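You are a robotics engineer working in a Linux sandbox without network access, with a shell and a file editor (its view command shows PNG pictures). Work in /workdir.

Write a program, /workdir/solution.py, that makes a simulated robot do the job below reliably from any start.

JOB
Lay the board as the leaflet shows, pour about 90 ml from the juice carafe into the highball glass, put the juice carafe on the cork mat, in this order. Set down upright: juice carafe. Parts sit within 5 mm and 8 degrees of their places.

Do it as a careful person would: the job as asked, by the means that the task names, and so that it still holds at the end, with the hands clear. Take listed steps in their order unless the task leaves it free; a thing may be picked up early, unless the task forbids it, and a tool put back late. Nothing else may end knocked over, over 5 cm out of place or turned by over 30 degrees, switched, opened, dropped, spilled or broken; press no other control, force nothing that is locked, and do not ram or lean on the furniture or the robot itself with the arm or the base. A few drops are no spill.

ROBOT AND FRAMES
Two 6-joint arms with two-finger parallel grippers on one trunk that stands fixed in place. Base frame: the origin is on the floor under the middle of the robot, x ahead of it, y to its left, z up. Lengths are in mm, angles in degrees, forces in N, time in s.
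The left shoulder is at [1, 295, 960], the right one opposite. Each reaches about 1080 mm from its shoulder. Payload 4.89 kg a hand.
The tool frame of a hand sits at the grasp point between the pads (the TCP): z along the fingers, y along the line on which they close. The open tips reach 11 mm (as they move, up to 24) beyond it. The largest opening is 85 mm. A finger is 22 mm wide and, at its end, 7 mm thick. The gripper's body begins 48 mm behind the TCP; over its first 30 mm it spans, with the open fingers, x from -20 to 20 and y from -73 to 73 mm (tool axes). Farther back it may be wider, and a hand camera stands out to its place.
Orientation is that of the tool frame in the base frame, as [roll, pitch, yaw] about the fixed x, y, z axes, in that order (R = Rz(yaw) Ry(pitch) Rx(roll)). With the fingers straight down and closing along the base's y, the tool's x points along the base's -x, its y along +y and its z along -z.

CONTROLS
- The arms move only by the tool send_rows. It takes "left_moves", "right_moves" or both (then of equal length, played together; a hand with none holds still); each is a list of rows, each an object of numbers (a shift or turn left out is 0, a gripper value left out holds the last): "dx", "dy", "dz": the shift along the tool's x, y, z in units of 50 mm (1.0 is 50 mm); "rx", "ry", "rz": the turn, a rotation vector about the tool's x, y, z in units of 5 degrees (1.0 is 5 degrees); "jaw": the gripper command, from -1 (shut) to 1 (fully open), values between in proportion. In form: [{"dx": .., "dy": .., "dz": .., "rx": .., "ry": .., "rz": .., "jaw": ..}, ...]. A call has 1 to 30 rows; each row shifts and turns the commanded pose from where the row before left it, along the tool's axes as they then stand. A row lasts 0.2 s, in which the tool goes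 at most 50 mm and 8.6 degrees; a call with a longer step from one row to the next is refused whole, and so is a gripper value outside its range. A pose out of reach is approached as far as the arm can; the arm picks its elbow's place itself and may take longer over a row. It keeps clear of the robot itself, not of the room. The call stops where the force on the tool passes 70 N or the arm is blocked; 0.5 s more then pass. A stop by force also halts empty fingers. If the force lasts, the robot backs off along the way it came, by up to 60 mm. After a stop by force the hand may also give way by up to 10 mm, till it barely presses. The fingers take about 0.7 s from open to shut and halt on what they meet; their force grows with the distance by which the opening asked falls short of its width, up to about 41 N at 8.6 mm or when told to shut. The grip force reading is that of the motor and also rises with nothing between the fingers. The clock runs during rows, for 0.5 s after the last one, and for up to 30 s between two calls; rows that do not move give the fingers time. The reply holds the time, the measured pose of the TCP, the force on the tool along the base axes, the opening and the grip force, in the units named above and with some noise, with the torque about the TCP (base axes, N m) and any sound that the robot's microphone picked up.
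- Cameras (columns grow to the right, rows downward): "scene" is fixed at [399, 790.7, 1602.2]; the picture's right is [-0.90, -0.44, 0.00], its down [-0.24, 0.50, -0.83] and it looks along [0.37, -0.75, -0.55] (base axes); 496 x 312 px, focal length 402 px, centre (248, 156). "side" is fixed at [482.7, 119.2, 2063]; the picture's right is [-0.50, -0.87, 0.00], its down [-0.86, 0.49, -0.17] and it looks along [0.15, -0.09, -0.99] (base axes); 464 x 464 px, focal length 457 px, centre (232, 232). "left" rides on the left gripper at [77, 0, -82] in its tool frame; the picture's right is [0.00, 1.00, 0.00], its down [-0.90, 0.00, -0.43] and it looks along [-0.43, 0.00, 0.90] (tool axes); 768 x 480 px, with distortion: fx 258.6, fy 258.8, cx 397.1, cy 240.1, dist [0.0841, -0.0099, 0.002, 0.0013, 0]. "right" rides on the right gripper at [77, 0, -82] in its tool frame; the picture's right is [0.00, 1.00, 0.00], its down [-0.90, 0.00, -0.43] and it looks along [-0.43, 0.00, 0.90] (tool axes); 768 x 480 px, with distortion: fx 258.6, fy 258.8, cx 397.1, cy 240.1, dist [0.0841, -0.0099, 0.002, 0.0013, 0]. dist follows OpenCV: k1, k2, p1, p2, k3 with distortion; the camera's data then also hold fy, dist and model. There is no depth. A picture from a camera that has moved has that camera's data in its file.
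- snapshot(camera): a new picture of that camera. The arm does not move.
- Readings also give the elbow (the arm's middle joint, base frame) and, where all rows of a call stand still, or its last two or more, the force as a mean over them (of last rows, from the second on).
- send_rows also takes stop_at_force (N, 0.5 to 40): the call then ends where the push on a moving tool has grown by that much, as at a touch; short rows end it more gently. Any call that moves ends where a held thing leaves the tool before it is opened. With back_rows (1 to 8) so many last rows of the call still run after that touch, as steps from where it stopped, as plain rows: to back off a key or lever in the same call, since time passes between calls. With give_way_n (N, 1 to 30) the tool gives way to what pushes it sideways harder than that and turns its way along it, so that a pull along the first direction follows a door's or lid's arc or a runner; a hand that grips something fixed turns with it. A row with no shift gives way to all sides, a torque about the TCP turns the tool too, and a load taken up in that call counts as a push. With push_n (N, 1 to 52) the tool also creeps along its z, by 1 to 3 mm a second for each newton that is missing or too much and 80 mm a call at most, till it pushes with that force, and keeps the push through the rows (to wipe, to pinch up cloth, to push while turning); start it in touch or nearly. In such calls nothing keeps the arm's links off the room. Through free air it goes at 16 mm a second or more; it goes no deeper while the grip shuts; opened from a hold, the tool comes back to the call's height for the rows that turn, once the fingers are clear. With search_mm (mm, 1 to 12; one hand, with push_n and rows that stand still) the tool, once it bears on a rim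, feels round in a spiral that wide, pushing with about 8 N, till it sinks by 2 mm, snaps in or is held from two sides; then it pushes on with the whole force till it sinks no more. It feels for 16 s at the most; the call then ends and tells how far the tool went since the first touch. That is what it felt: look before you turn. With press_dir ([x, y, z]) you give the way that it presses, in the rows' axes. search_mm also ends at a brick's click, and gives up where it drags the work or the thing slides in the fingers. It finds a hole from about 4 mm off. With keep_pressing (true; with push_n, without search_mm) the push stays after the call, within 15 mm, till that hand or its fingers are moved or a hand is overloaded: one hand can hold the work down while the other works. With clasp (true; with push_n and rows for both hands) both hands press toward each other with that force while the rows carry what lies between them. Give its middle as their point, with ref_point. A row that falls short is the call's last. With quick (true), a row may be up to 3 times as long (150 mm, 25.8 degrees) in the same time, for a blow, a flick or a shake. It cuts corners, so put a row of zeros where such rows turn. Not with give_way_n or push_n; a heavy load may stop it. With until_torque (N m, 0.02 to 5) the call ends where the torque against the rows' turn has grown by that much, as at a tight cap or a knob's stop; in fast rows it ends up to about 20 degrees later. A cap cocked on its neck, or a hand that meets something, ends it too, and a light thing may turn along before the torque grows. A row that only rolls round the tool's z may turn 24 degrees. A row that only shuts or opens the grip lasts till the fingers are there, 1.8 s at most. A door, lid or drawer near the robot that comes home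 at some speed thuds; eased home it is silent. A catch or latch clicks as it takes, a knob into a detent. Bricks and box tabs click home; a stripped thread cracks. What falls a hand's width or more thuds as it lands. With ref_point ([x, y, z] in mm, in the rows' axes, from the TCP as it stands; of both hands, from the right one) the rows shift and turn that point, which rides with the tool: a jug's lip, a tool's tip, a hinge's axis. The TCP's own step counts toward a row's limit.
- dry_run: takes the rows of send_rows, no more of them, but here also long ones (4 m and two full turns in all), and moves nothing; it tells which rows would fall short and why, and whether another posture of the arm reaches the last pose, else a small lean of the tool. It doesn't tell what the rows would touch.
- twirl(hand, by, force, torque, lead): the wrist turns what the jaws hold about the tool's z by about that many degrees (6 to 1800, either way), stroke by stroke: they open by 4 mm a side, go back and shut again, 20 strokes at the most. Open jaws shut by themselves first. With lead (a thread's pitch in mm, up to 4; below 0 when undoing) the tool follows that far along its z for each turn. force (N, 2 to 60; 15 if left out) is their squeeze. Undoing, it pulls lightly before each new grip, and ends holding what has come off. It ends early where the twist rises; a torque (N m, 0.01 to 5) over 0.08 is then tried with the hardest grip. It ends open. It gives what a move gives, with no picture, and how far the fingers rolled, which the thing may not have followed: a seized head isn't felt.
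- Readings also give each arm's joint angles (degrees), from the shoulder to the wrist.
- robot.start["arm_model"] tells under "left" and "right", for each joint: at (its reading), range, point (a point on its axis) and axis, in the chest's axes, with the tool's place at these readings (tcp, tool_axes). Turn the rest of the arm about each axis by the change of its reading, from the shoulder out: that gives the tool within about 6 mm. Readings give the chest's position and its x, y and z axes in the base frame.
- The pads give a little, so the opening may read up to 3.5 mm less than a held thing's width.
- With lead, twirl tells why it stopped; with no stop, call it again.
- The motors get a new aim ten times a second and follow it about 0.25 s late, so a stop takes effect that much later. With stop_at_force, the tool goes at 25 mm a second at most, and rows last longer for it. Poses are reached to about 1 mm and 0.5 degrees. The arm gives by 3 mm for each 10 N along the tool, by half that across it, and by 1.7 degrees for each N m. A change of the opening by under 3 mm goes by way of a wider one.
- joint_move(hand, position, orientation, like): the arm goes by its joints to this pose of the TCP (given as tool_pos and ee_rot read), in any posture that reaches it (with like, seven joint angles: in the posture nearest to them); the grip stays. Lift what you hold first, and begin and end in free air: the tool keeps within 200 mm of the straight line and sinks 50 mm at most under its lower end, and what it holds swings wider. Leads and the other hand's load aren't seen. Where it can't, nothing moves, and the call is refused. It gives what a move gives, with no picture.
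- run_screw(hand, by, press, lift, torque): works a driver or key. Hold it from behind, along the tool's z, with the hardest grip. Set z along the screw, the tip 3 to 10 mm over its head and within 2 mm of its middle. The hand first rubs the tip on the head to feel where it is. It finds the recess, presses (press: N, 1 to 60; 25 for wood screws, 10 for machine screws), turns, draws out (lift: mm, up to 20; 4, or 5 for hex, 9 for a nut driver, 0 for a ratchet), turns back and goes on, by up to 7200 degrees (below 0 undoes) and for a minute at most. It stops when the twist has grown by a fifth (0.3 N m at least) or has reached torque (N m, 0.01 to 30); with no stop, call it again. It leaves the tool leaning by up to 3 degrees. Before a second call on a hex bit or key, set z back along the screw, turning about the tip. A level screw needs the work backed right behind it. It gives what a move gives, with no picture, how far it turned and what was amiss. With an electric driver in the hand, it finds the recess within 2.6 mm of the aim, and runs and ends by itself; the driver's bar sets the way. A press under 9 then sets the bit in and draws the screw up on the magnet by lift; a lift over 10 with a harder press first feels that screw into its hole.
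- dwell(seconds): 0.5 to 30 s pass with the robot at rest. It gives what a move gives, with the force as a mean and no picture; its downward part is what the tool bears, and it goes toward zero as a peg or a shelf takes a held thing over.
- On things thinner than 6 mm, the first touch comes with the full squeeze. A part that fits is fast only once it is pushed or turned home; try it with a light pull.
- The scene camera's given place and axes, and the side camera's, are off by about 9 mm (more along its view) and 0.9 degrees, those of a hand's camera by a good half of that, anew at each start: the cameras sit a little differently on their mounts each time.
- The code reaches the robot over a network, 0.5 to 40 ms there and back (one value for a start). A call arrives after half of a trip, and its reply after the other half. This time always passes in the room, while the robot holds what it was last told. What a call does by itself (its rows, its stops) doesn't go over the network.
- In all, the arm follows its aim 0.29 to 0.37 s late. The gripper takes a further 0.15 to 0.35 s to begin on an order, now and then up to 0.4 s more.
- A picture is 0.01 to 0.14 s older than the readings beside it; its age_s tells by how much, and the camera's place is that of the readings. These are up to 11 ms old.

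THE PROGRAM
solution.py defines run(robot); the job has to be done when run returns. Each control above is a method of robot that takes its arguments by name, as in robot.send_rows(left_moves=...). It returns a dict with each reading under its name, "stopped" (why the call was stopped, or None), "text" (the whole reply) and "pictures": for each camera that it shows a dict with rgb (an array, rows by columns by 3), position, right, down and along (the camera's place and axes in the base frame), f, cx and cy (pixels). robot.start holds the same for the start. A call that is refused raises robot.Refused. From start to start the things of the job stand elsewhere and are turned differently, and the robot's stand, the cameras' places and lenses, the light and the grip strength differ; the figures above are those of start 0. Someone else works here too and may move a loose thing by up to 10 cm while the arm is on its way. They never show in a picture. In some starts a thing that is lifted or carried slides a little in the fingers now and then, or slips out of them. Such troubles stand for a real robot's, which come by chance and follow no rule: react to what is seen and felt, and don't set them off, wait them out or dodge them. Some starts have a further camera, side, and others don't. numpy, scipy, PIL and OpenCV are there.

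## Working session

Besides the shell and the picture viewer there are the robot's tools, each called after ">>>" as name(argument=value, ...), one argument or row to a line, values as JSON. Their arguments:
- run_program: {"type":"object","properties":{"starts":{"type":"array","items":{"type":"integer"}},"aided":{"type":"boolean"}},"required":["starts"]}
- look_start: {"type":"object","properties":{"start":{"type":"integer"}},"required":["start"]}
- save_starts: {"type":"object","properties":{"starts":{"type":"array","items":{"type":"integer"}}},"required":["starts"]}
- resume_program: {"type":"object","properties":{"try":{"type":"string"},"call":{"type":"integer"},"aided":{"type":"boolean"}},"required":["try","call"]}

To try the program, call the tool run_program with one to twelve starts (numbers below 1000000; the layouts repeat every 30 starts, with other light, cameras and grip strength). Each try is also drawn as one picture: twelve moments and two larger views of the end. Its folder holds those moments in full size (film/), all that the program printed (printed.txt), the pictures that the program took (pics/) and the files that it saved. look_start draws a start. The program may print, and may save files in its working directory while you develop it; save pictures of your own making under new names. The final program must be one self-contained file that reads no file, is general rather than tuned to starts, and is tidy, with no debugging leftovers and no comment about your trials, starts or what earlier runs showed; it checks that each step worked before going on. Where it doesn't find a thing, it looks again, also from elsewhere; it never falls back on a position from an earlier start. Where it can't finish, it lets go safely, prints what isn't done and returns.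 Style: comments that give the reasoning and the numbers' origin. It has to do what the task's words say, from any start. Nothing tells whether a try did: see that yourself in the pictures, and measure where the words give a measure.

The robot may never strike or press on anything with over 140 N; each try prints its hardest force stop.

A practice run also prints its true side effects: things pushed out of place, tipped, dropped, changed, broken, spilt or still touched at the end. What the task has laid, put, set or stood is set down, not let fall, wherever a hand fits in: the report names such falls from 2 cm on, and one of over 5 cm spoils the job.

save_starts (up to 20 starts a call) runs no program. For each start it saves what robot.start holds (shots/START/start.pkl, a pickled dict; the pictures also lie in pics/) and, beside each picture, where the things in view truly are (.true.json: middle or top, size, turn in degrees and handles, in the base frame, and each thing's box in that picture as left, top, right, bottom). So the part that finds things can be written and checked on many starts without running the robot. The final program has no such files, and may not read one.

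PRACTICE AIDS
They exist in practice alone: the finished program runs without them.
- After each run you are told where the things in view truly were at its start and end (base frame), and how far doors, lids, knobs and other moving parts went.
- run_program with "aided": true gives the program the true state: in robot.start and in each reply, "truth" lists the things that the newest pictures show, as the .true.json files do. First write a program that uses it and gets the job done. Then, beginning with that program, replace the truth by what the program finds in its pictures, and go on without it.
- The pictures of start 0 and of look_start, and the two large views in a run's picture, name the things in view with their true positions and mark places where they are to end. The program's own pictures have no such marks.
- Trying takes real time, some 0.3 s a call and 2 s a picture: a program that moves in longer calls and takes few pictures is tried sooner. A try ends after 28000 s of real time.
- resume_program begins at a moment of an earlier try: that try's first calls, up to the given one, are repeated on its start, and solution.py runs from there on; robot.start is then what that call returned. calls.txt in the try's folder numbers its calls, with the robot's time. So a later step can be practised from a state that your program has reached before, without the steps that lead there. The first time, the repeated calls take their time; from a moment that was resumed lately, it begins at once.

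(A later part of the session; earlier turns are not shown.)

```bash
cd /workdir; sed -n 205,312p runs/047_start382/calls.txt | tr '\n' ';'; echo; cat dev/pics.py; ls runs/047_start382/
```

```text
205 409.5 s send_rows;206 409.5 s snapshot;207 411.7 s send_rows;208 414.6 s send_rows;209 415.4 s send_rows;210 415.4 s snapshot;211 417.3 s send_rows;212 419.5 s send_rows;213 420.3 s send_rows;214 420.3 s snapshot;215 423.6 s send_rows;216 424.4 s send_rows;217 424.4 s snapshot;218 426.9 s send_rows;219 427.7 s send_rows;220 427.7 s snapshot;221 430.2 s send_rows;222 431.1 s send_rows;223 431.1 s snapshot;224 434.3 s send_rows;225 436.7 s send_rows;226 437.6 s send_rows;227 437.6 s snapshot;228 440.7 s send_rows;229 441.6 s send_rows;230 441.6 s snapshot;231 446.3 s send_rows;232 447.2 s send_rows;233 447.2 s snapshot;234 449.4 s send_rows;235 453.3 s send_rows;236 457.1 s send_rows;237 458.0 s send_rows;238 458.0 s snapshot;239 459.5 s send_rows;240 464.1 s send_rows;241 466.2 s send_rows;242 467.0 s send_rows;243 469.3 s send_rows;244 473.6 s send_rows;245 477.9 s send_rows;246 478.7 s send_rows;247 478.7 s snapshot;248 481.1 s send_rows;249 482.5 s send_rows;250 483.4 s send_rows;251 483.4 s snapshot;252 486.6 s send_rows;253 488.1 s send_rows;254 488.9 s send_rows;255 488.9 s snapshot;256 493.1 s send_rows;257 494.5 s send_rows;258 495.3 s send_rows;259 495.3 s snapshot;260 498.7 s send_rows;261 502.9 s send_rows;262 503.8 s send_rows;263 503.8 s snapshot;264 505.6 s send_rows;265 512.2 s send_rows;266 516.5 s send_rows;267 520.1 s send_rows;268 521.0 s send_rows;269 526.6 s send_rows;270 527.4 s send_rows;271 528.9 s send_rows;272 529.7 s send_rows;273 529.7 s snapshot;274 533.0 s send_rows;275 534.5 s send_rows;276 535.3 s send_rows;277 535.3 s snapshot;278 539.8 s send_rows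;279 541.2 s send_rows;280 542.1 s send_rows;281 542.1 s snapshot;282 545.7 s send_rows;283 547.1 s send_rows;284 548.0 s send_rows;285 548.0 s snapshot;286 552.5 s send_rows;287 554.0 s send_rows;288 554.8 s send_rows;289 554.8 s snapshot;290 559.6 s send_rows;291 561.0 s send_rows;292 561.9 s send_rows;293 561.9 s snapshot;294 566.0 s send_rows;295 568.7 s send_rows;296 569.5 s send_rows;297 569.5 s snapshot;298 575.2 s send_rows;299 576.0 s send_rows;300 576.0 s snapshot;301 579.5 s send_rows;302 584.5 s send_rows;303 586.0 s send_rows;304 588.2 s send_rows;305 589.0 s send_rows;306 589.0 s snapshot;307 591.7 s send_rows;308 592.5 s send_rows;309 592.6 s snapshot;310 595.0 s send_rows;311 595.9 s send_rows;312 595.9 s snapshot;
import sys,glob,json,cv2,numpy as np
# pics.py START FROM TO [scale] : pictures of an unaided try, by call number
d=sorted(glob.glob('/workdir/runs/*_start'+sys.argv[1]))[-1]; F=[f for f in sorted(glob.glob(d+'/pics/*.png')) if '/000_' not in f]
C=[int(l.split()[0]) for l in open(d+'/calls.txt') if 'snapshot' in l]; assert len(C)==len(F),(len(C),len(F))
ims=[]; crop=len(sys.argv)>4
for n,f in zip(C,F):
    if int(sys.argv[2])<=n<=int(sys.argv[3]):
        im=cv2.imread(f); im=im[40:400,270:530].copy() if crop else cv2.resize(im,None,fx=.45,fy=.45,interpolation=cv2.INTER_AREA); cv2.putText(im,str(n),(4,18),0,.6,(0,255,0),2); ims.append(im)
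k=6 if crop else 4
while len(ims)%k: ims.append(0*ims[0])
cv2.imwrite('/workdir/v/show.png',np.vstack([np.hstack(ims[i:i+k]) for i in range(0,len(ims),k)]))
calls.txt
film
film.png
pics
printed.txt
solution.py
```

```bash
cd /workdir; sed -n '/def sees_load/,$p' dev/parts/6_eyes.py; sed -n '/^def marks_in_hand/,/^def juice_level/p' dev/parts/4_finding.py; grep -n "^def \|^class " dev/parts/4_finding.py
```

```text
    def sees_load(self, hand, view, pivot):
        """Whether the load shows in the fingers; if so, its pose there is brought up to date."""
        thing, tool = self.room.held[hand], self.arms.pose(hand)
        views, moved = [view.of_load()], in_fingers(thing.kind, tool, pivot)

        def fitted(pose, *steps):
            return fit(thing.kind, pose, views, (), steps, moved, marks_in_hand)

        before, least = tool @ thing.in_hand, 0.22 if thing.kind in WALLS else CLOSE_SCORE[thing.kind]
        slides = (0, -4) if thing.kind == "wedge" else range(0, -30, -5)
        swings = range(-42, 43, 6) if thing.kind == "carafe" else (0,)
        rough = best_first(fitted(moved(before, slip), 1.2) for slip in product(slides, swings))
        best = best_first(fitted(s.pose, 0.6, 0.25) for s in [Sighting(0, 0, before), *rough[:4]])[0]
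        if best.score > max(least, fitted(before, 0.05).score + 0.03):
            slip = between(before, best.pose)
            if thing.kind == "carafe" and length(turn_of(slip)) < 2.6:      # within the fit's own error
                slip = shift(z=slip[2, 3])
            thing.in_hand = thing.in_hand @ slip
        return best.score > least
def marks_in_hand(kind, eye):
    """The holding hand sees a vessel's rim too much aslant to go by, so walls and foot count too."""
    if kind not in WALLS:
        return marks_of(kind, eye)
    facing, walls = turn("z", np.angle(eye @ (1, 1j, 0), True)), []
    for radius, side in product(WALLS[kind], (-1, 1)):      # where the line of sight grazes them
        x = radius ** 2 / max(length(eye[:2]), radius)
        walls.append(line(8 * UP, 0.7 * ROUND[kind][1] * UP) + (x, side * np.sqrt(radius ** 2 - x ** 2), 0))
    # The carafe's foot shows two lines, the glass's and the juice's; one alone could be either.
    feet = [loop(ring(WALLS[kind][0], z)) for z in ((2.7, 8.7) if kind == "carafe" else (3.5,))]
    return [("edge", np.vstack([rim(kind, 0.3), rim(kind, 3.2 if kind == "ramekin" else 2.3)]), 1.0),
            ("edge", apply(facing, np.vstack(walls)), 0.5),
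            *[("edge", apply(facing, foot[foot[:, :, 0].min(1) > x]), 0.5) for foot in feet]]


def sample_blurred(image, pixels, sigma):
    low = np.clip(pixels.reshape(-1, 2).min(0) - 3 * sigma, 0, np.subtract(image.shape[1::-1], 2)).astype(int)
    high = np.maximum(pixels.reshape(-1, 2).max(0) + 3 * sigma, low).astype(int) + 2
    part = np.float32(image[low[1]:high[1], low[0]:high[0]])
    return sample(blur(part, sigma) if sigma > 0.4 else part, pixels - low)


def about(point, vector):
    return shift(*point) @ spin(vector) @ shift(*-point)


def on_level(kind):
    """The moves of a thing that stays level; a unit of each shifts its outline by about 1 mm."""
    turning = 57.3 / length(SURFACE[kind][:, :2]).max() * {"carafe": 3}.get(kind, kind in SYMMETRY)
    return lambda pose, by: shift(*by[:2]) @ about(pose[:3, 3], by[2] * turning * UP) @ pose


def in_fingers(kind, tool, pivot):
    """The moves of a thing between the pads, as far as the hand's camera can tell them.

    Each may slide along its axis. The tipped carafe also swings about the fingertips, and the
    ramekin may sit off the pads' middle."""
    def moved(pose, by):
        held_at, closing, up = apply(pose, pivot), tool[:3, 1], pose[:3, 2]
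        slide = by[0] * up + 0.5 * by[1] * (kind == "ramekin") * np.cross(up, closing)
        return shift(*slide) @ about(held_at - 10 * up, 0.7 * by[1] * (kind == "carafe") * closing) @ pose
    return moved


def agreement(kind, pose, views, others, moved, marked, offsets, softness):
    """How well the marks show (about 1 at best) for each offset from the pose, and how much
    of the thing the best view sees."""
    nudged = [moved(pose, unit) for unit in np.eye(3)]
    sums, counts, seen = {}, {}, 0.0
    for view in views:
        distance = length(view.eye() - apply(pose, SURFACE[kind].mean(0)))
        sigma = softness * view.camera.focal[0] / distance
        marks = marked(kind, apply(np.linalg.inv(pose), view.eye()))
        middles = [points.mean(1) if feature == "edge" else points for feature, points, _ in marks]
        shown = view.shows(apply(pose, np.vstack(middles)), others, SEE_THROUGH.get(kind, 0.0))
        shown = np.split(shown, np.cumsum([len(points) for points in middles]))
        seen = max(seen, shown[0].mean())
        for k, (feature, points, _) in enumerate(marks):
            if not shown[k].any():
                continue
            here, *there = view.pixels(np.array([apply(p, middles[k][shown[k]]) for p in (pose, *nudged)]))
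            pixels = here + np.tensordot(offsets, np.array(there) - here, 1)
            if feature == "edge":
                way = np.diff(view.pixels(apply(pose, points[shown[k]])), axis=1)[:, 0] @ (1, 1j)
                way = (way / np.maximum(abs(way), 1e-6)) ** 2
                values = (sample_blurred(view.edges, pixels, sigma) * np.c_[way.real, way.imag]).sum(2)
            else:
                values = sample_blurred(view.colours[feature], pixels, sigma) / 255
            trust = (300 / distance) ** 2 / len(points)
            sums[k] = sums.get(k, 0) + trust * values.sum(1)
            counts[k] = counts.get(k, 0.25) + trust * shown[k].sum()
    weights = [weight for _, _, weight in marks]
    total = sum((weights[k] * sums[k] / counts[k] for k in sums), np.zeros(len(offsets)))
    return total / sum(w for w in weights if w > 0), seen


def in_the_way(things, points):
    """What may hide these points of a thing: not the board, if the thing is on it or in it."""
    return [thing for thing in things if thing.kind != "board" or points[..., 2].min() < COUNTER + SEAT - 1]


def fit(kind, pose, views, others=(), steps=(2.0, 0.8, 0.25), moved=None, marked=marks_of):
    """Shift and turn the pose, by ever finer steps, to where the marks agree best."""
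    moved = moved or on_level(kind)
    others = in_the_way(others, apply(pose, SURFACE[kind]))
    grid = np.array(list(product(range(-3, 4), repeat=3)), float)
    outline = apply(pose, MARKS[kind][0][1])
    views = [view for view in views if view.at(view.free, outline).any()]
    if kind == "cube":          # from within 8 degrees of straight above, ice hardly shows a line
        views = [view for view in views if apart(view.pose(), pose) > sin(8) * length(view.eye() - pose[:3, 3])]
    if not views:
        return Sighting(0.0, 0.0, pose)
    for step in steps:
        scores, seen = agreement(kind, pose, views, others, moved, marked, grid * step, 0.6 * step)
        best = (scores - 1e-4 * length(grid)).argmax()
        pose = moved(pose, grid[best] * step)
    return Sighting(scores[best], seen, pose)


def plan_of(feature, plane, views, others, beyond):
    """A feature as the views together show it on a level plane."""
    total, count = 0.0, 0.15
    for view in views:
        pixels = np.float32(view.pixels(plane))
        if feature == "edge":
            values = sample(blur(view.edges, 1.2), pixels).view(np.complex64)[..., 0]
            way = np.sqrt(values)
            along_x, along_y = np.gradient(pixels.view(np.complex64)[..., 0])
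            way = (way * along_y.conj()).imag - 1j * (way * along_x.conj()).imag
            values = abs(values) * (way / (abs(way) + 1e-9)) ** 2
        else:
            values = sample(blur(view.colours[feature], 1.2), pixels) / 255
        coarse = plane[::2, ::2]
        trust = view.shows(coarse, others, beyond) * np.minimum(350 / length(coarse - view.eye()), 1) ** 2
        trust = cv2.erode(np.kron(trust, np.ones((2, 2)))[:len(plane), :plane.shape[1]], disc(1))
        total, count = total + trust * values, count + trust
    return total / count


def guesses(kind, area, z, views, others, count):
    """The likeliest poses in the area for a thing at height z, by its level marks."""
    marks = [mark for mark in MARKS[kind] if np.ptp(mark[1][..., 2]) < 1]
    size = max(length(points[..., :2]).max() for _, points, _ in marks)
    step = max(3.0, size / 30)
    plane = level_grid(area.min(0)[:2] - size, area.max(0)[:2] + size, z, step)
    plans = {key: plan_of(key[0], plane + key[1] * UP, views, in_the_way(others, plane),
                          SEE_THROUGH.get(kind, 0.0))
             for key in {(feature, points.flat[2]) for feature, points, _ in marks}}
    half = int(size / step) + 2
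    best, best_yaw = np.full(plane.shape[:2], -np.inf), np.zeros(plane.shape[:2])
    for yaw in np.arange(0, SYMMETRY.get(kind, 1) if marks[0][0] == "edge" else 1, 110 * step / size):
        score = 0.0
        for feature, points, weight in marks:
            flat = apply(turn("z", yaw), points) @ (1, 1j, 0)
            values = np.ones(len(flat))
            if feature == "edge":
                flat, values = flat.mean(1), np.exp(2j * np.angle(flat[:, 1] - flat[:, 0]))
            stencil = np.zeros((2 * half + 1,) * 2, complex)
            cells = np.round([flat.real / step, flat.imag / step]).astype(int) + half
            np.add.at(stencil, tuple(cells), values * weight / len(values))
            for part in (np.real, np.imag) if feature == "edge" else (np.real,):
                score = score + cv2.filter2D(np.float32(part(plans[feature, points.flat[2]])), -1,
                                             np.float32(part(stencil)), borderType=cv2.BORDER_CONSTANT)
        best_yaw[score > best] = yaw
        best = np.maximum(best, score)
    outline = ConvexHull(area[:, :2]).equations
    best[(plane[..., :2] @ outline[:, :2].T + outline[:, 2]).max(2) > 10] = -np.inf
    poses = []
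    for _ in range(count):
        cell = np.unravel_index(best.argmax(), best.shape)
        poses.append(placed(*plane[cell], best_yaw[cell]))
        best[length(plane - plane[cell]) < 26] = -np.inf
    return poses


def ground(point, things):
    """The height of whatever a small thing would lie on at this point."""
    for thing in things:
        size, top = {"pan": (PAN, PAN_FLOOR), "board": (BOARD, BOARD[2]),
                     "mat": (MAT, MAT[2])}.get(thing.kind, ((0, 0), 0))
        if np.all(np.abs(apply(np.linalg.inv(thing.pose), point)[:2]) < np.array(size[:2]) / 2):
            return COUNTER + top
    return COUNTER


def on_rim(vessel, yaw):
    """The wedge with its notch on a vessel's rim, on the side given by yaw."""
    radius, height = ROUND[vessel.kind]
    return placed(*vessel.pose[:3, 3], yaw) @ shift(radius - 1.5, 0, height - NOTCH)


def ways_to_lie(kind, guess, things):
    """The poses that a guess stands for: what its level marks cannot tell apart."""
    x, y, _ = spot = guess[:3, 3]
    levels = {ground(spot + aside, things) for aside in ring(20, 0, 8)}     # near an edge, either one
    if kind == "cube":
        return [placed(x, y, z, yaw) for z in levels for yaw in (0, 30, 60)]
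    if kind == "wedge":
        return ([placed(x, y, z, yaw) @ resting(kind, turn("x", -roll) @ shift(z=-20)) for z in levels
                 for roll in (0, WEDGE_LYING, WEDGE_UPTURNED) for yaw in range(0, 360 if roll else 180, 30)]
                + [on_rim(thing, np.angle((spot - thing.pose[:3, 3]) @ (1, 1j, 0), True))
                   for thing in things if thing.kind in ("cup", "glass") and apart(guess, thing.pose) < 50])
    z = ground(spot, things)
    if kind == "straw":
        return [placed(x, y, height, yaw_of(guess)) for height in (z + STRAW_R, COUNTER + STRAW_ON_REST)]
    if kind in ("glass", "ramekin", "carafe"):
        return [placed(x, y, height, yaw_of(guess)) for height in {z, min(z, COUNTER + SEAT)}]
    return [guess, guess @ turn("z", 180)] if kind == "board" else [guess]


def best_first(sightings):
    return sorted(sightings, key=lambda sighting: -sighting.score)


def find(kind, area, views, others):
    """The best sightings of a kind of thing in the area, the best first."""
    # On the counter, on the board or the rest, and for the wedge also up on the glass.
    heights = {"straw": (STRAW_R, STRAW_ON_REST), "glass": (0, SEAT + 3), "ramekin": (0, SEAT + 3),
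               "wedge": (0, BOARD[2], SEAT + ROUND["glass"][1] - NOTCH)}.get(kind, (0,))
    count = {"cube": 16, "wedge": 2, "cup": 6, "rest": 6}.get(kind, 3)
    coarse = (4.0, 2.0) if kind == "wedge" else (2.5,)     # what shows of the peel may be far off its middle
    sightings = []
    for guess in [g for z in heights for g in guesses(kind, area, COUNTER + z, views, others, count)]:
        rough = best_first(fit(kind, pose, views, others, coarse) for pose in ways_to_lie(kind, guess, others))
        sightings += best_first(fit(kind, s.pose, views, others) for s in rough[:1 + len(rough) // 3][:6])[:1]
    if kind in ("cup", "rest", "cube"):     # the edges of the board and the pan look much like these
        sightings = [s for s in sightings if abs(ground(s.pose[:3, 3], others) - s.pose[2, 3]) < 1]
    if kind in ("cube", *ROUND):    # neither stands inside a vessel
        sightings = [s for s in sightings if all(apart(s.pose, thing.pose) > ROUND[thing.kind][0] + 10
                                                 for thing in others if thing.kind in ROUND)]

    def weight(sighting):       # a few marks agree by chance more easily than all of them
        if kind == "cube" and sum(fit(kind, sighting.pose, [view], others, (0.1,)).score > 0.17
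                                  for view in views) < 2:
            return 0.35         # in one picture alone, any dark line can pass for ice
        return min(sighting.seen + 0.4, 1.0)
    return best_first(s._replace(score=s.score * weight(s)) for s in sightings)


def juice_level(carafe, view):
10:def line(a, b, piece=6.0):
15:def loop(points):
19:def sides(size, z, corner=0.0, piece=6.0):
26:def patch(half_x, half_y, z, step):
30:def rim(kind, inset):
38:def on_leaflet(a, b):
77:def cube_marks(eye):
99:def wedge_marks(eye):
113:def straw_marks(eye):
124:def marks_of(kind, eye):
130:def marks_in_hand(kind, eye):
145:def sample_blurred(image, pixels, sigma):
152:def about(point, vector):
156:def on_level(kind):
162:def in_fingers(kind, tool, pivot):
174:def agreement(kind, pose, views, others, moved, marked, offsets, softness):
206:def in_the_way(things, points):
211:def fit(kind, pose, views, others=(), steps=(2.0, 0.8, 0.25), moved=None, marked=marks_of):
229:def plan_of(feature, plane, views, others, beyond):
249:def guesses(kind, area, z, views, others, count):
285:def ground(point, things):
295:def on_rim(vessel, yaw):
301:def ways_to_lie(kind, guess, things):
320:def best_first(sightings):
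324:def find(kind, area, views, others):
349:def juice_level(carafe, view):
```

```bash
cd /workdir; python3 dev/pics.py 382 238 312
```

```text
(no output)
```

View /workdir/v/show.png

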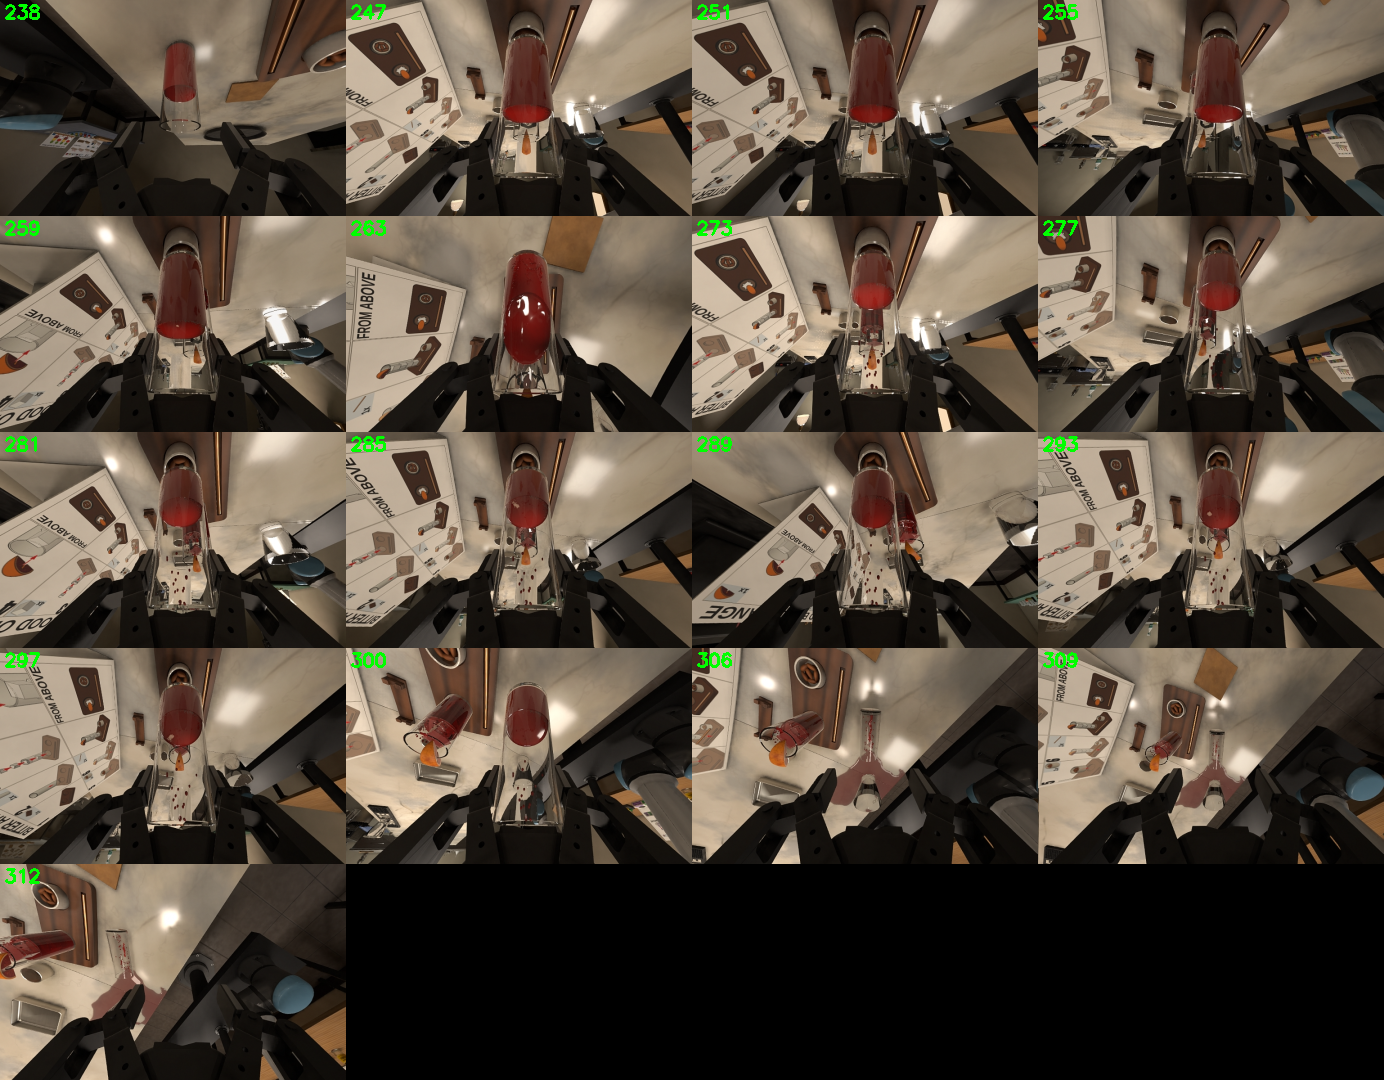

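```bash
cd /workdir; python3 dev/pics.py 382 247 300 crop; cat dev/t_inhand2.py; cat /tmp/sw.py; ls runs/047_start382/pics | head; ls runs/047_start382/pics | wc -l
```

```text
import os; os.environ['OPENBLAS_NUM_THREADS']='1'
exec(open('/workdir/dev/lib.py').read())
def one(d):
    G=Log(d); out=[]; ims=[]
    for v in G.views:
        M=META[v]; H=(M['held'] or {}).get(M['name'])
        if not H or H[0]!='carafe' or 'pour' not in M['where']: continue
        P=M['tool']; t=[t for t in M['truth'] if t['name']=='juice carafe'][0]
        if not out: first=H[1]
        if length(apply(np.linalg.inv(P),t['centre'])-apply(first,72.5*UP))>1.8: continue
        moved=in_fingers('carafe',P,HOLDS['carafe'].height*UP); B=P@first
        s=fit('carafe',B,[v.of_load()],(),(1.2,.6,.25),moved,marks_in_hand); s0=fit('carafe',B,[v.of_load()],(),(.05,),moved,marks_in_hand)
        sl=between(B,s.pose); out.append('%.1f/%.1f/%.2f+%.2f'%(turn_of(sl)[1],apply(sl,102*UP)[2]-102,s0.score,s.score-s0.score))
        if len(out)==2:
            im=np.uint8(np.clip(bgr(v)/np.exp(v.camera.white[::-1])*190,0,255))
            for f,pts,_ in marks_in_hand('carafe',apply(np.linalg.inv(B),v.eye())):
                for q in v.pixels(apply(B,pts.mean(1))): cv2.circle(im,tuple(q.round().astype(int).tolist()),0,(0,255,0),-1)
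            ims.append(im[:,270:530])
    return d[-10:]+' '+' '.join(out),ims
R=pmap(one,[rundir(s,r) for r,s in eval(sys.argv[1])])
for r,_ in R: print(r)
cv2.imwrite('v/show.png',cv2.resize(np.hstack([i for _,I in R for i in I][:4]),None,fx=1.5,fy=1.5,interpolation=cv2.INTER_CUBIC))
exec(open('/workdir/dev/lib.py').read())
L=readlog(rundir(int(sys.argv[1])))
last=None
for e in L[1:]:
    if e['call']=='print': print('  >>',e['text']); continue
    if e['call']=='snapshot':
        for h,H in (e.get('held') or {}).items():
            if not H or H[0]!='carafe': continue
            P=tool_of(last,h); T=[t for t in e['truth'] if KINDS.get(t['name'])==H[0]]
            if not T: continue
            t=T[0]; c=apply(np.linalg.inv(P),t['centre']); B=P@H[1]
            print(e['n'],e['where'][-3][:5],'g%.0f w%.1f'%(last[h+'_gripper_force'],last[h+'_width']),'c',c.round().astype(int),'bel',apply(H[1],72.5*UP).round().astype(int),'tilt',t['tilt'],'bel %.0f'%np.degrees(np.arccos(min(B[2,2],1))),'az%d'%lean_and_yaw(np.linalg.inv(H[1]))[1],'dyaw%d'%wrapped(t['yaw']-90-yaw_of(B)))
    elif 'left_width' in e: last=e
000_left.json
000_left.png
000_right.json
000_right.png
000_scene.json
000_scene.png
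000_side.json
000_side.png
005_left.json
005_left.png
224
```

View /workdir/v/show.png

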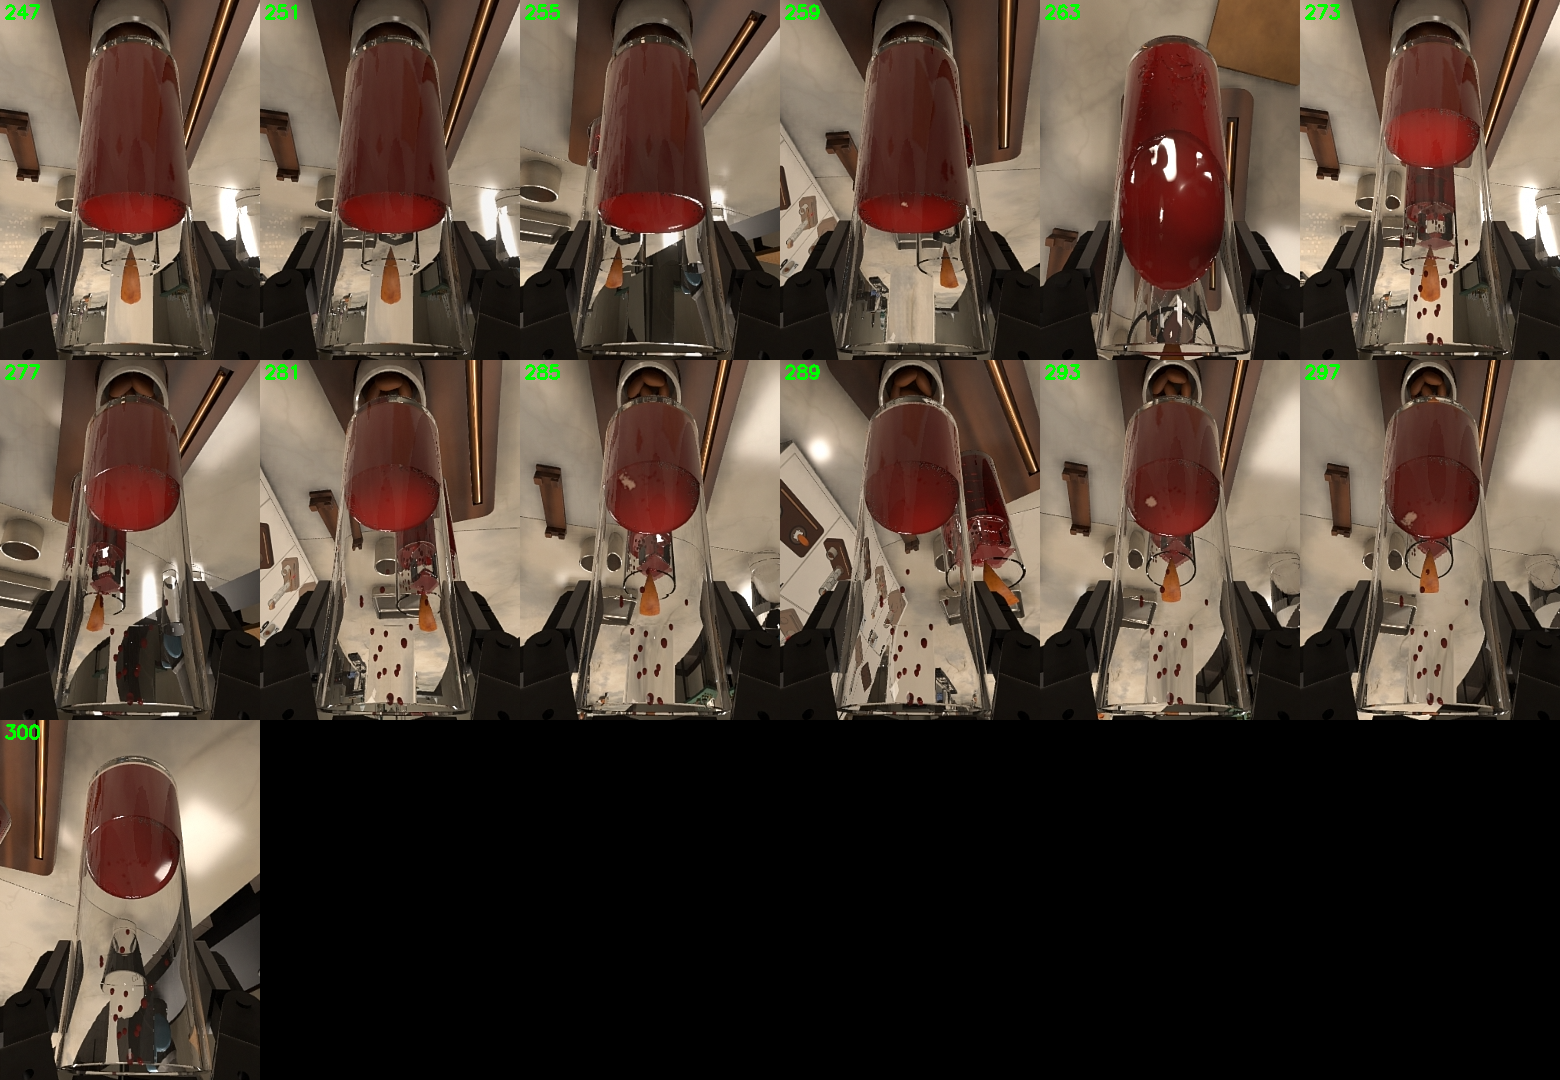

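```bash
cd /workdir; dev/build.sh; cat dev/lib.py; sed -n '/^def juice_level/,$p' dev/parts/4_finding.py; cat dev/parts/2_things.py | sed -n 1,50p
```

```text
2276 solution.py
import glob,sys,pickle,time,os
sys.path.insert(0,'/workdir/dev')
for _f in sorted(glob.glob('/workdir/dev/parts/*.py')): exec(compile(open(_f).read(),_f,'exec'))
np.set_printoptions(suppress=True,precision=2,linewidth=180)
from mont import mont
from truth import truth
KINDS={'serving board':'board','highball glass':'glass','large ice cube':'cube','notched orange wedge':'wedge','almond ramekin':'ramekin','copper straw':'straw','juice carafe':'carafe','cork mat':'mat','ice pan':'pan','rocks glass':'tumbler','garnish cup':'cup','straw rest':'rest','drink leaflet':'leaflet'}
def start(s): return pickle.load(open(f'/workdir/shots/{s}/start.pkl','rb'))
def tool_of(d,h):
    T=shift(*d[h+'_tool_pos']); T[:3,:3]=Rotation.from_euler('xyz',d[h+'_ee_rot'],degrees=True).as_matrix(); return T
def true_pose(t):
    k=KINDS.get(t['name']); c=np.array(t.get('centre',t.get('top')),float); yaw=t['yaw']
    if k=='mat': return placed(c[0],c[1],945,yaw)
    if k=='straw': return placed(*c,yaw)
    if k=='wedge': return placed(*c,yaw)@turn('x',-69 if t['tilt']>50 else 0)@shift(z=-15.5)
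    if k=='leaflet': return placed(c[0],c[1],945,yaw+90)@shift(-98.6)
    if k=='carafe': yaw-=90
    return placed(c[0],c[1],t['foot_top_z'][0],yaw)
def true_things(T): return [Thing(KINDS[t['name']],true_pose(t)) for t in T if t['name'] in KINDS and not (t['name']=='cork mat' and 'top' not in t)]
def rundir(s,run=None): return sorted(glob.glob('/workdir/runs/%s_start%d'%('*' if run is None else '%03d'%run,s)))[-1]
def readlog(d):
    L=pickle.load(open(d+'/log.pkl','rb'))
    return L
def dec(p): return dict(p,rgb=cv2.imdecode(p['rgb'],1))
class Log:
    def __init__(s,d,cal=True):
        s.dir=d; s.L=L=readlog(d); st=L[0]
        s.cams={n:Camera(dec(p),tool_of(st,n) if n in HANDS else None) for n,p in st['pictures'].items()}
        s.first=[View(s.cams[n],dec(p)) for n,p in st['pictures'].items()]
        a=work_area(s.first); s.area=a[np.minimum(length(a-[60,420,960]),length(a-[60,-420,960]))<REACH]
        s.views=[]; last=st; s.things=[]
        for e in L[1:]:
            if e['call']!='snapshot': last=e if 'left_width' in e else last; continue
            n,p=list(e['pictures'].items())[0]
            H=(e.get('held') or {}).get(n); load=H and Thing(H[0],None,H[1])
            v=View(s.cams[n],dec(p),tool_of(last,n) if n in HANDS else None,last.get(n+'_width',85.),load); s.views.append(v); META[v]=dict(name=n,read=last,truth=e.get('truth',[]),where=e['where'],n=e['n'],note=e.get('note'),held=e.get('held'),belief=[Thing(*b) for b in e.get('belief',[])],tool=tool_of(last,n) if n in HANDS else None)
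        s.by={META[v]['n']:v for v in s.views}
        s.survey=[]
        for v in s.views:
            if 'sweep' not in META[v]['where']: break
            s.survey.append(v)
        for T in [st.get('truth',[])]+[META[v]['truth'] for v in s.survey]:
            for t in true_things(T):
                if not any(o.kind==t.kind and apart(o.pose,t.pose)<10 for o in s.things): s.things.append(t)
        for h in HANDS:
            if any(v.camera is s.cams[h] for v in s.survey): s.cams[h].balance([v.rgb for v in s.survey if v.camera is s.cams[h]])
        s.flip=False
        if cal:
            f=d+'/cal.pkl'
            if not os.path.exists(f):
                r=calibrate(s.survey,s.area); pickle.dump(({h:s.cams[h].error for h in HANDS},r),open(f,'wb'))
            m,s.res=pickle.load(open(f,'rb'))
            for h in HANDS: s.cams[h].error=m[h]
            for t in s.things:
                if t.kind=='wedge' and t.pose[2,2]<.9:
                    c=apply(t.pose,(0,0,15.5)); alt=shift(*c)@turn('z',180)@shift(*-c)@t.pose
                    if fit('wedge',alt,s.survey,(),(.3,)).score>fit('wedge',t.pose,s.survey,(),(.3,)).score: t.pose=alt; s.flip=True
import weakref
META=weakref.WeakKeyDictionary()
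def bgr(v): return v.rgb[:,:,::-1].copy()
def err(kind,pose,true):
    d=pose[:3,3]-true[:3,3]; a=wrapped(yaw_of(pose)-yaw_of(true),180 if kind=='wedge' and true[2,2]>.9 else SYMMETRY[kind]) if kind in SYMMETRY else 0
    return np.r_[d,a]
SURV=(60,61,62,63,64,65,66,67,71,73,76,81)
def pmap(f,xs):
    import multiprocessing as mp
    cv2.setNumThreads(0)
    with mp.get_context('fork').Pool(2,maxtasksperchild=1) as p: return p.map(f,xs,1)

def overlay(v,kind,poses,size=240,mm=110):
    c=apply(poses[0],SURFACE[kind].mean(0)); px=v.pixels(c); k=size/mm*length(v.eye()-c)/258*(v.local(c)[2]/length(v.eye()-c))
    im=cv2.warpAffine(np.uint8(np.clip(bgr(v)/np.exp(v.camera.white[::-1])*190,0,255)),np.array([[k,0,size/2-k*px[0]],[0,k,size/2-k*px[1]]]),(size,size),flags=cv2.INTER_CUBIC)
    for P,col in zip(poses,((0,200,0),(255,0,0),(0,0,255))):
        for f,pts,_ in marks_of(kind,apply(np.linalg.inv(P),v.eye())):
            if f=='edge':
                for q in (v.pixels(apply(P,pts.mean(1)))-px)*k+size/2: cv2.circle(im,tuple(q.round().astype(int).tolist()),1,col,-1)
    return im
def nearest(views,kind,pose,n=2):
    S=apply(pose,SURFACE[kind]); return sorted([v for v in views if v.at(v.free,S).mean()>.6],key=lambda v:length(v.eye()-S.mean(0)))[:n]
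def layout(s): return [Thing(k,p.copy()) for k,p in pickle.load(open('/workdir/dev/layouts.pkl','rb'))[s%30]]
def planview(things,size=330):
    im=np.full((size*750//1150,size,3),255,np.uint8); k=size/1150
    for t in things:
        for part in PARTS[t.kind]:
            P=apply(t.pose,part); q=np.int32(np.c_[(600-P[:,1])*k,(1150-P[:,0])*k]*8)
            cv2.polylines(im,[cv2.convexHull(q)],True,{'wedge':(0,120,255),'cube':(255,0,0),'straw':(0,0,200),'carafe':(200,0,200),'glass':(0,160,0)}.get(t.kind,(70,70,70)),1,cv2.LINE_AA,3)
    return im
def checks(G):
    """(view, role, believed thing, true pose, others) for each confirming picture of a log"""
    lastheld=None; seenkeys=[]
    for v in G.views:
        M=META[v]; W=M['where']; B=M['belief']; H=(M['held'] or {}).get(M['name']); P=M['tool']
        if H: lastheld=H[0]
        loose=[t for t in B if t.in_hand is None]; ahead=apply(P,(0,0,75)); out=[]
        near=lambda T:min(T,key=lambda t:length(apply(t.pose,(0,0,HOLDS[t.kind].height if t.kind in HOLDS else 0))-ahead)) if T else None
        if W[-2]=='pick': out.append(('pick',near([t for t in loose if t.kind in HOLDS])))
        if W[-2] in('put','set_aside'): out.append(('after',near([t for t in loose if t.kind==('glass' if lastheld=='cube' and W[-2]=='put' else lastheld)])))
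        if H and W[-3]=='carry_over' and W[-4] in('put','pour'): out.append(('base-'+H[0],near([t for t in loose if t.kind==({'cube':'glass','wedge':'glass','carafe':'mat'}.get(H[0],'board') if W[-4]=='put' else 'board')])))
        for role,t in out:
            T=[q for q in true_things(M['truth']) if t and q.kind==t.kind]
            if not T or any(r==role and steps_between(P,Q,(10,5))<1 and k==len(B) for r,Q,k in seenkeys): continue
            seenkeys.append((role,P,len(B)))
            tp=min(T,key=lambda q:apart(q.pose,t.pose)).pose
            if t.kind=='wedge' and tp[2,2]<.9:
                c=apply(tp,(0,0,15.5)); alt=shift(*c)@turn('z',180)@shift(*-c)@tp
                if G.flip: tp=alt
            yield v,role,t,tp,[o for o in loose if o is not t]

def synthetic(seed):
    """a layout mixed from the known ones; returns things and the start whose robot stand it uses"""
    rng=np.random.default_rng(seed); A=pickle.load(open('/workdir/dev/layouts.pkl','rb'))
    def frame(s): m=[p for k,p in A[s] if k=='mat'][0]; return placed(*m[:2,3],0,45*(s==16))
    s0=int(rng.integers(30)); F=frame(s0)
    def dense(t):
        if t.kind in BLOCKS: return np.vstack([apply(t.pose@f,np.array(list(product(np.linspace(-.5,.5,2+int(sz[0]//8)),np.linspace(-.5,.5,2+int(sz[1]//8)),(0,.3,1))))*sz) for sz,f in BLOCKS[t.kind][:1 if t.kind=='leaflet' else 9]])
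        return t.surface()
    while True:
        T=[Thing(k,p.copy()) for k,p in A[s0] if k in('mat','tumbler')]
        for grp in (('leaflet',),('board',),('straw','rest'),('cup','wedge'),('pan',),('carafe',),('glass',),('ramekin',))+(('cube',),)*4:
            for _ in range(60):
                s=int(rng.integers(30)); N=[Thing(k,F@np.linalg.inv(frame(s))@p) for k,p in A[s] if k in grp]
                if grp==('cube',): N=[N[rng.integers(4)]]
                c=N[0].pose[:3,3]*[1,1,0]; k=grp[0]
                J=shift(*c+np.r_[rng.uniform(-1,1,2)*(8 if k=='leaflet' else 22),0])@turn('z',rng.uniform(-1,1)*{'leaflet':2,'board':18,'straw':12}.get(k,180)+180*(k=='board' and rng.random()<.3))@shift(*-c)
                for t in N: t.pose=J@t.pose
                if k=='cube':
                    pan=[t for t in T if t.kind=='pan'][0]; N[0].pose[2,3]=945+4*(np.abs(pan.local(N[0].pose[:3,3])[:2]).max()<75)
                if all(o.distance(dense(t)).min()>1.5 and t.distance(dense(o)).min()>1.5 and (apart(o.pose,t.pose)>28 or o.kind=='pan' and k=='cube') and not (o.kind in('pan','tumbler') and k!='cube' and apart(o.pose,t.pose)<72) for t in N for o in T): T+=N; break
            else: break
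        else: return T,s0
def juice_level(carafe, view):
    """Height of the juice in the upright carafe: where its far wall stops being red all across.

    Returns None if it does not do so sharply."""
    heights = np.arange(15.0, 125.0, 0.25)
    away = np.angle((carafe[:3, 3] - view.eye()) @ (1, 1j, 0), True)
    wall = apply(placed(*carafe[:3, 3], away - 60), ring(CARAFE_BORE, 0.0, 120)[:41])
    crimson = view.tones[1] - view.tones[2]         # wood, cork and peel are as yellow as they are red
    red = np.percentile(view.at(crimson, wall + heights[:, None, None] * UP), 20, axis=1)
    # A reflection on the surface is passed over, since there is red again beyond it.
    red = np.maximum.accumulate(np.clip(red, 0, 0.6)[::-1])[::-1]
    level = np.argmax(red < red[0] / 2)
    return heights[level] if level > 8 and red[level - 8] - red[level:][:9].min() > 0.12 else None


# ---------------------------------------------------------------- the things' shapes
# A thing's frame sits under its middle, x along its length (the carafe's: toward the spout).
# The straw's sits at its centre, the wedge's on its straight edge with z toward the peel,
# and the leaflet's under its front edge with x pointing to its back.

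def ring(radius, z, count=48, centre=(0.0, 0.0)):
    around = np.arange(count) * 360.0 / count
    return np.c_[radius * cos(around) + centre[0], radius * sin(around) + centre[1], z + 0 * around]


def corners(size):
    return np.array(list(product((-0.5, 0.5), (-0.5, 0.5), (0.0, 1.0)))) * size


def block(size, frame=np.eye(4)):
    """A function that gives the distance from a box standing on the frame's origin."""
    into, half = np.linalg.inv(frame @ shift(z=size[2] / 2)), np.array(size) / 2
    return lambda points: length(np.maximum(np.abs(apply(into, points)) - half, 0))


def tube(radius, height, wall=2.0):
    """A function that gives the distance from an upright tube."""
    return lambda points: np.hypot(
        np.maximum(np.abs(length(points[..., :2]) - radius + wall / 2) - wall / 2, 0),
        np.maximum(points[..., 2] - height, 0))


BLOCKS = {                       # what is made of boxes: the size and the frame of each
    "board": [(BOARD, shift())], "mat": [(MAT, shift())], "cube": [([CUBE] * 3, shift())],
    "rest": [((*REST[:2], 8.0), shift())] + [((12.0, *REST[1:]), shift(x)) for x in (-50, 50)],
    "pan": [((5.0, *PAN[1:]), turn("z", a) @ shift(PAN[0] / 2 - 2.5)) for a in range(0, 360, 90)],
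    "leaflet": [((60.0, *LEAFLET), turn("y", LEAFLET_LEAN) @ shift(30.0)),
                ((130.0, LEAFLET[0], 110.0), shift(130.0))],
}
PARTS = {                        # the convex pieces of each thing, as points on their surface
    "wedge": [np.array([(WEDGE[0] / 2 * cos(a), WEDGE[2] * sin(a) * cos(b), WEDGE[2] * sin(a) * sin(b))
                        for a in range(0, 181, 12)
                        for b in np.linspace(WEDGE_LYING, 180 - WEDGE_LYING, 4)])],
    "straw": [np.vstack([ring(STRAW_R, x, 6)[:, ::-1]
                         for x in np.linspace(-0.5, 0.5, 11) * STRAW_LENGTH])],
    **{kind: [np.vstack([ring(radius, z, 16) for z in np.linspace(0, height, 2 + int(height // 30))])]
       for kind, (radius, height) in ROUND.items()},
    **{kind: [apply(frame, corners(size)) for size, frame in boxes] for kind, boxes in BLOCKS.items()},
}
SURFACE = {kind: np.vstack(parts) for kind, parts in PARTS.items()}
FACES = {kind: [np.unique(ConvexHull(part).equations.round(4), axis=0) for part in parts]
         for kind, parts in PARTS.items()}
SOLIDS = {
```

>>> run_program(
  starts=[382,381,361],
  aided=true,
)

```text
start 382: the program ran to its end; ended at 849 s after 432 calls; force stops 0; side effects: dr juice tipped; spilled 59 ml or g; dr juice was dropped, not set down; something was spilt; picture: runs/048_start382/film.png
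truly, at the start (base frame, mm): serving board middle [751.0, -262.0, 956.0], turned -77.0 degrees; highball glass middle [537.0, -400.0, 1017.0], turned 66.0 degrees; large ice cube middle [678.0, -76.0, 959.0], turned -5.0 degrees; large ice cube middle [725.0, 23.0, 959.0], turned 33.0 degrees; large ice cube middle [620.0, -60.0, 959.0], turned -88.0 degrees; large ice cube middle [880.0, 9.0, 959.0], turned -84.0 degrees; notched orange wedge middle [805.0, -83.0, 983.0], turned -92.0 degrees; almond ramekin middle [897.0, -480.0, 962.0], turned 156.0 degrees; copper straw middle [874.0, -141.0, 965.0], turned -87.0 degrees; juice carafe middle [555.0, -298.0, 1018.0], turned -15.0 degrees; cork mat top [720.0, -460.0, 950.0], turned -90.0 degrees; rocks glass middle [510.0, -90.0, 1002.0], turned -79.0 degrees
truly, at the end (base frame, mm): serving board middle [751.0, -262.0, 956.0], turned -77.0 degrees; highball glass middle [755.0, -209.0, 1032.0], turned 64.0 degrees; large ice cube middle [760.0, -207.0, 1016.0], turned -49.0 degrees; large ice cube middle [754.0, -209.0, 1045.0], turned -5.0 degrees; large ice cube middle [750.0, -205.0, 989.0], turned -129.0 degrees; large ice cube middle [760.0, -213.0, 1073.0], turned -125.0 degrees; notched orange wedge middle [748.0, -183.0, 1103.0], turned -76.0 degrees; almond ramekin middle [783.0, -319.0, 977.0], turned 124.0 degrees; copper straw middle [707.0, -272.0, 964.0], turned -76.0 degrees; juice carafe middle [879.0, -306.0, 974.0], turned -150.0 degrees; cork mat top [720.0, -460.0, 950.0], turned -90.0 degrees
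[161] glass did not show.
[224] straw did not show.
[248] The carafe does not show well in the fingers.
[252] The carafe does not show well in the fingers.
[256] The carafe does not show well in the fingers.
[260] The carafe does not show well in the fingers.
[278] The carafe does not show well in the fingers.
[290] Poured 24 ml.
[309] carafe did not show.
[431] Giving up: the carafe was not found.
[432] Not done: 90 ml of juice into the glass; the carafe onto the cork mat.
real 1162 cpu 169 sim 849 calls 433

start 381: the program ran to its end; ended at 631 s after 321 calls; force stops 0; side effects: none; picture: runs/048_start381/film.png
truly, at the start (base frame, mm): serving board middle [718.0, -23.0, 956.0], turned -85.0 degrees; highball glass middle [582.0, -361.0, 1017.0], turned 130.0 degrees; large ice cube middle [822.0, 306.0, 963.0], turned 37.0 degrees; large ice cube middle [922.0, 179.0, 959.0], turned 0.0 degrees; large ice cube middle [1033.0, 250.0, 959.0], turned -27.0 degrees; large ice cube middle [648.0, 167.0, 959.0], turned 152.0 degrees; notched orange wedge middle [845.0, 92.0, 983.0], turned 127.0 degrees; almond ramekin middle [550.0, -221.0, 962.0], turned 53.0 degrees; copper straw middle [833.0, -107.0, 965.0], turned -83.0 degrees; juice carafe middle [697.0, -254.0, 1018.0], turned 21.0 degrees; cork mat top [720.0, -360.0, 950.0], turned -90.0 degrees; rocks glass middle [510.0, 10.0, 1002.0], turned -79.0 degrees
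truly, at the end (base frame, mm): serving board middle [718.0, -23.0, 956.0], turned -85.0 degrees; highball glass middle [730.0, 27.0, 1032.0], turned 121.0 degrees; large ice cube middle [730.0, 25.0, 1014.0], turned -15.0 degrees; large ice cube middle [727.0, 26.0, 1042.0], turned -45.0 degrees; large ice cube middle [731.0, 30.0, 1070.0], turned -90.0 degrees; large ice cube middle [732.0, 25.0, 986.0], turned 150.0 degrees; notched orange wedge middle [728.0, 55.0, 1103.0], turned 95.0 degrees; almond ramekin middle [739.0, -83.0, 977.0], turned 12.0 degrees; copper straw middle [672.0, -28.0, 964.0], turned -86.0 degrees; juice carafe middle [720.0, -361.0, 1023.0], turned -180.0 degrees; cork mat top [720.0, -360.0, 950.0], turned -90.0 degrees
[77] glass did not show.
[289] Poured 90 ml.
[309] carafe did not show.
[321] All steps are done.
real 897 cpu 150 sim 631 calls 322

start 361: the program ran to its end; ended at 680 s after 340 calls; force stops 0; side effects: none; picture: runs/048_start361/film.png
truly, at the start (base frame, mm): serving board middle [713.0, 92.0, 956.0], turned -101.0 degrees; highball glass middle [542.0, -187.0, 1017.0], turned 90.0 degrees; large ice cube middle [982.0, 288.0, 959.0], turned -131.0 degrees; large ice cube middle [561.0, 357.0, 959.0], turned -172.0 degrees; large ice cube middle [737.0, 261.0, 959.0], turned 86.0 degrees; large ice cube middle [570.0, 270.0, 959.0], turned 127.0 degrees; notched orange wedge middle [851.0, 170.0, 983.0], turned -102.0 degrees; almond ramekin middle [589.0, -398.0, 962.0], turned 164.0 degrees; copper straw middle [865.0, -31.0, 965.0], turned -85.0 degrees; juice carafe middle [741.0, -95.0, 1018.0], turned -41.0 degrees; cork mat top [720.0, -260.0, 950.0], turned -90.0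 degrees; rocks glass middle [510.0, 110.0, 1002.0], turned -79.0 degrees
truly, at the end (base frame, mm): serving board middle [713.0, 92.0, 956.0], turned -101.0 degrees; highball glass middle [739.0, 138.0, 1032.0], turned 139.0 degrees; large ice cube middle [740.0, 140.0, 1070.0], turned -177.0 degrees; large ice cube middle [743.0, 134.0, 1014.0], turned 140.0 degrees; large ice cube middle [741.0, 145.0, 1042.0], turned 82.0 degrees; large ice cube middle [737.0, 133.0, 986.0], turned 93.0 degrees; notched orange wedge middle [745.0, 165.0, 1103.0], turned 77.0 degrees; almond ramekin middle [716.0, 28.0, 977.0], turned 110.0 degrees; copper straw middle [668.0, 102.0, 964.0], turned -101.0 degrees; juice carafe middle [721.0, -261.0, 1023.0], turned 89.0 degrees; cork mat top [720.0, -260.0, 950.0], turned -90.0 degrees
[181] glass did not show.
[210] fingers met something on their way round the ramekin.
[307] Poured 87 ml.
[328] carafe did not show.
[340] All steps are done.
real 974 cpu 158 sim 680 calls 341
```

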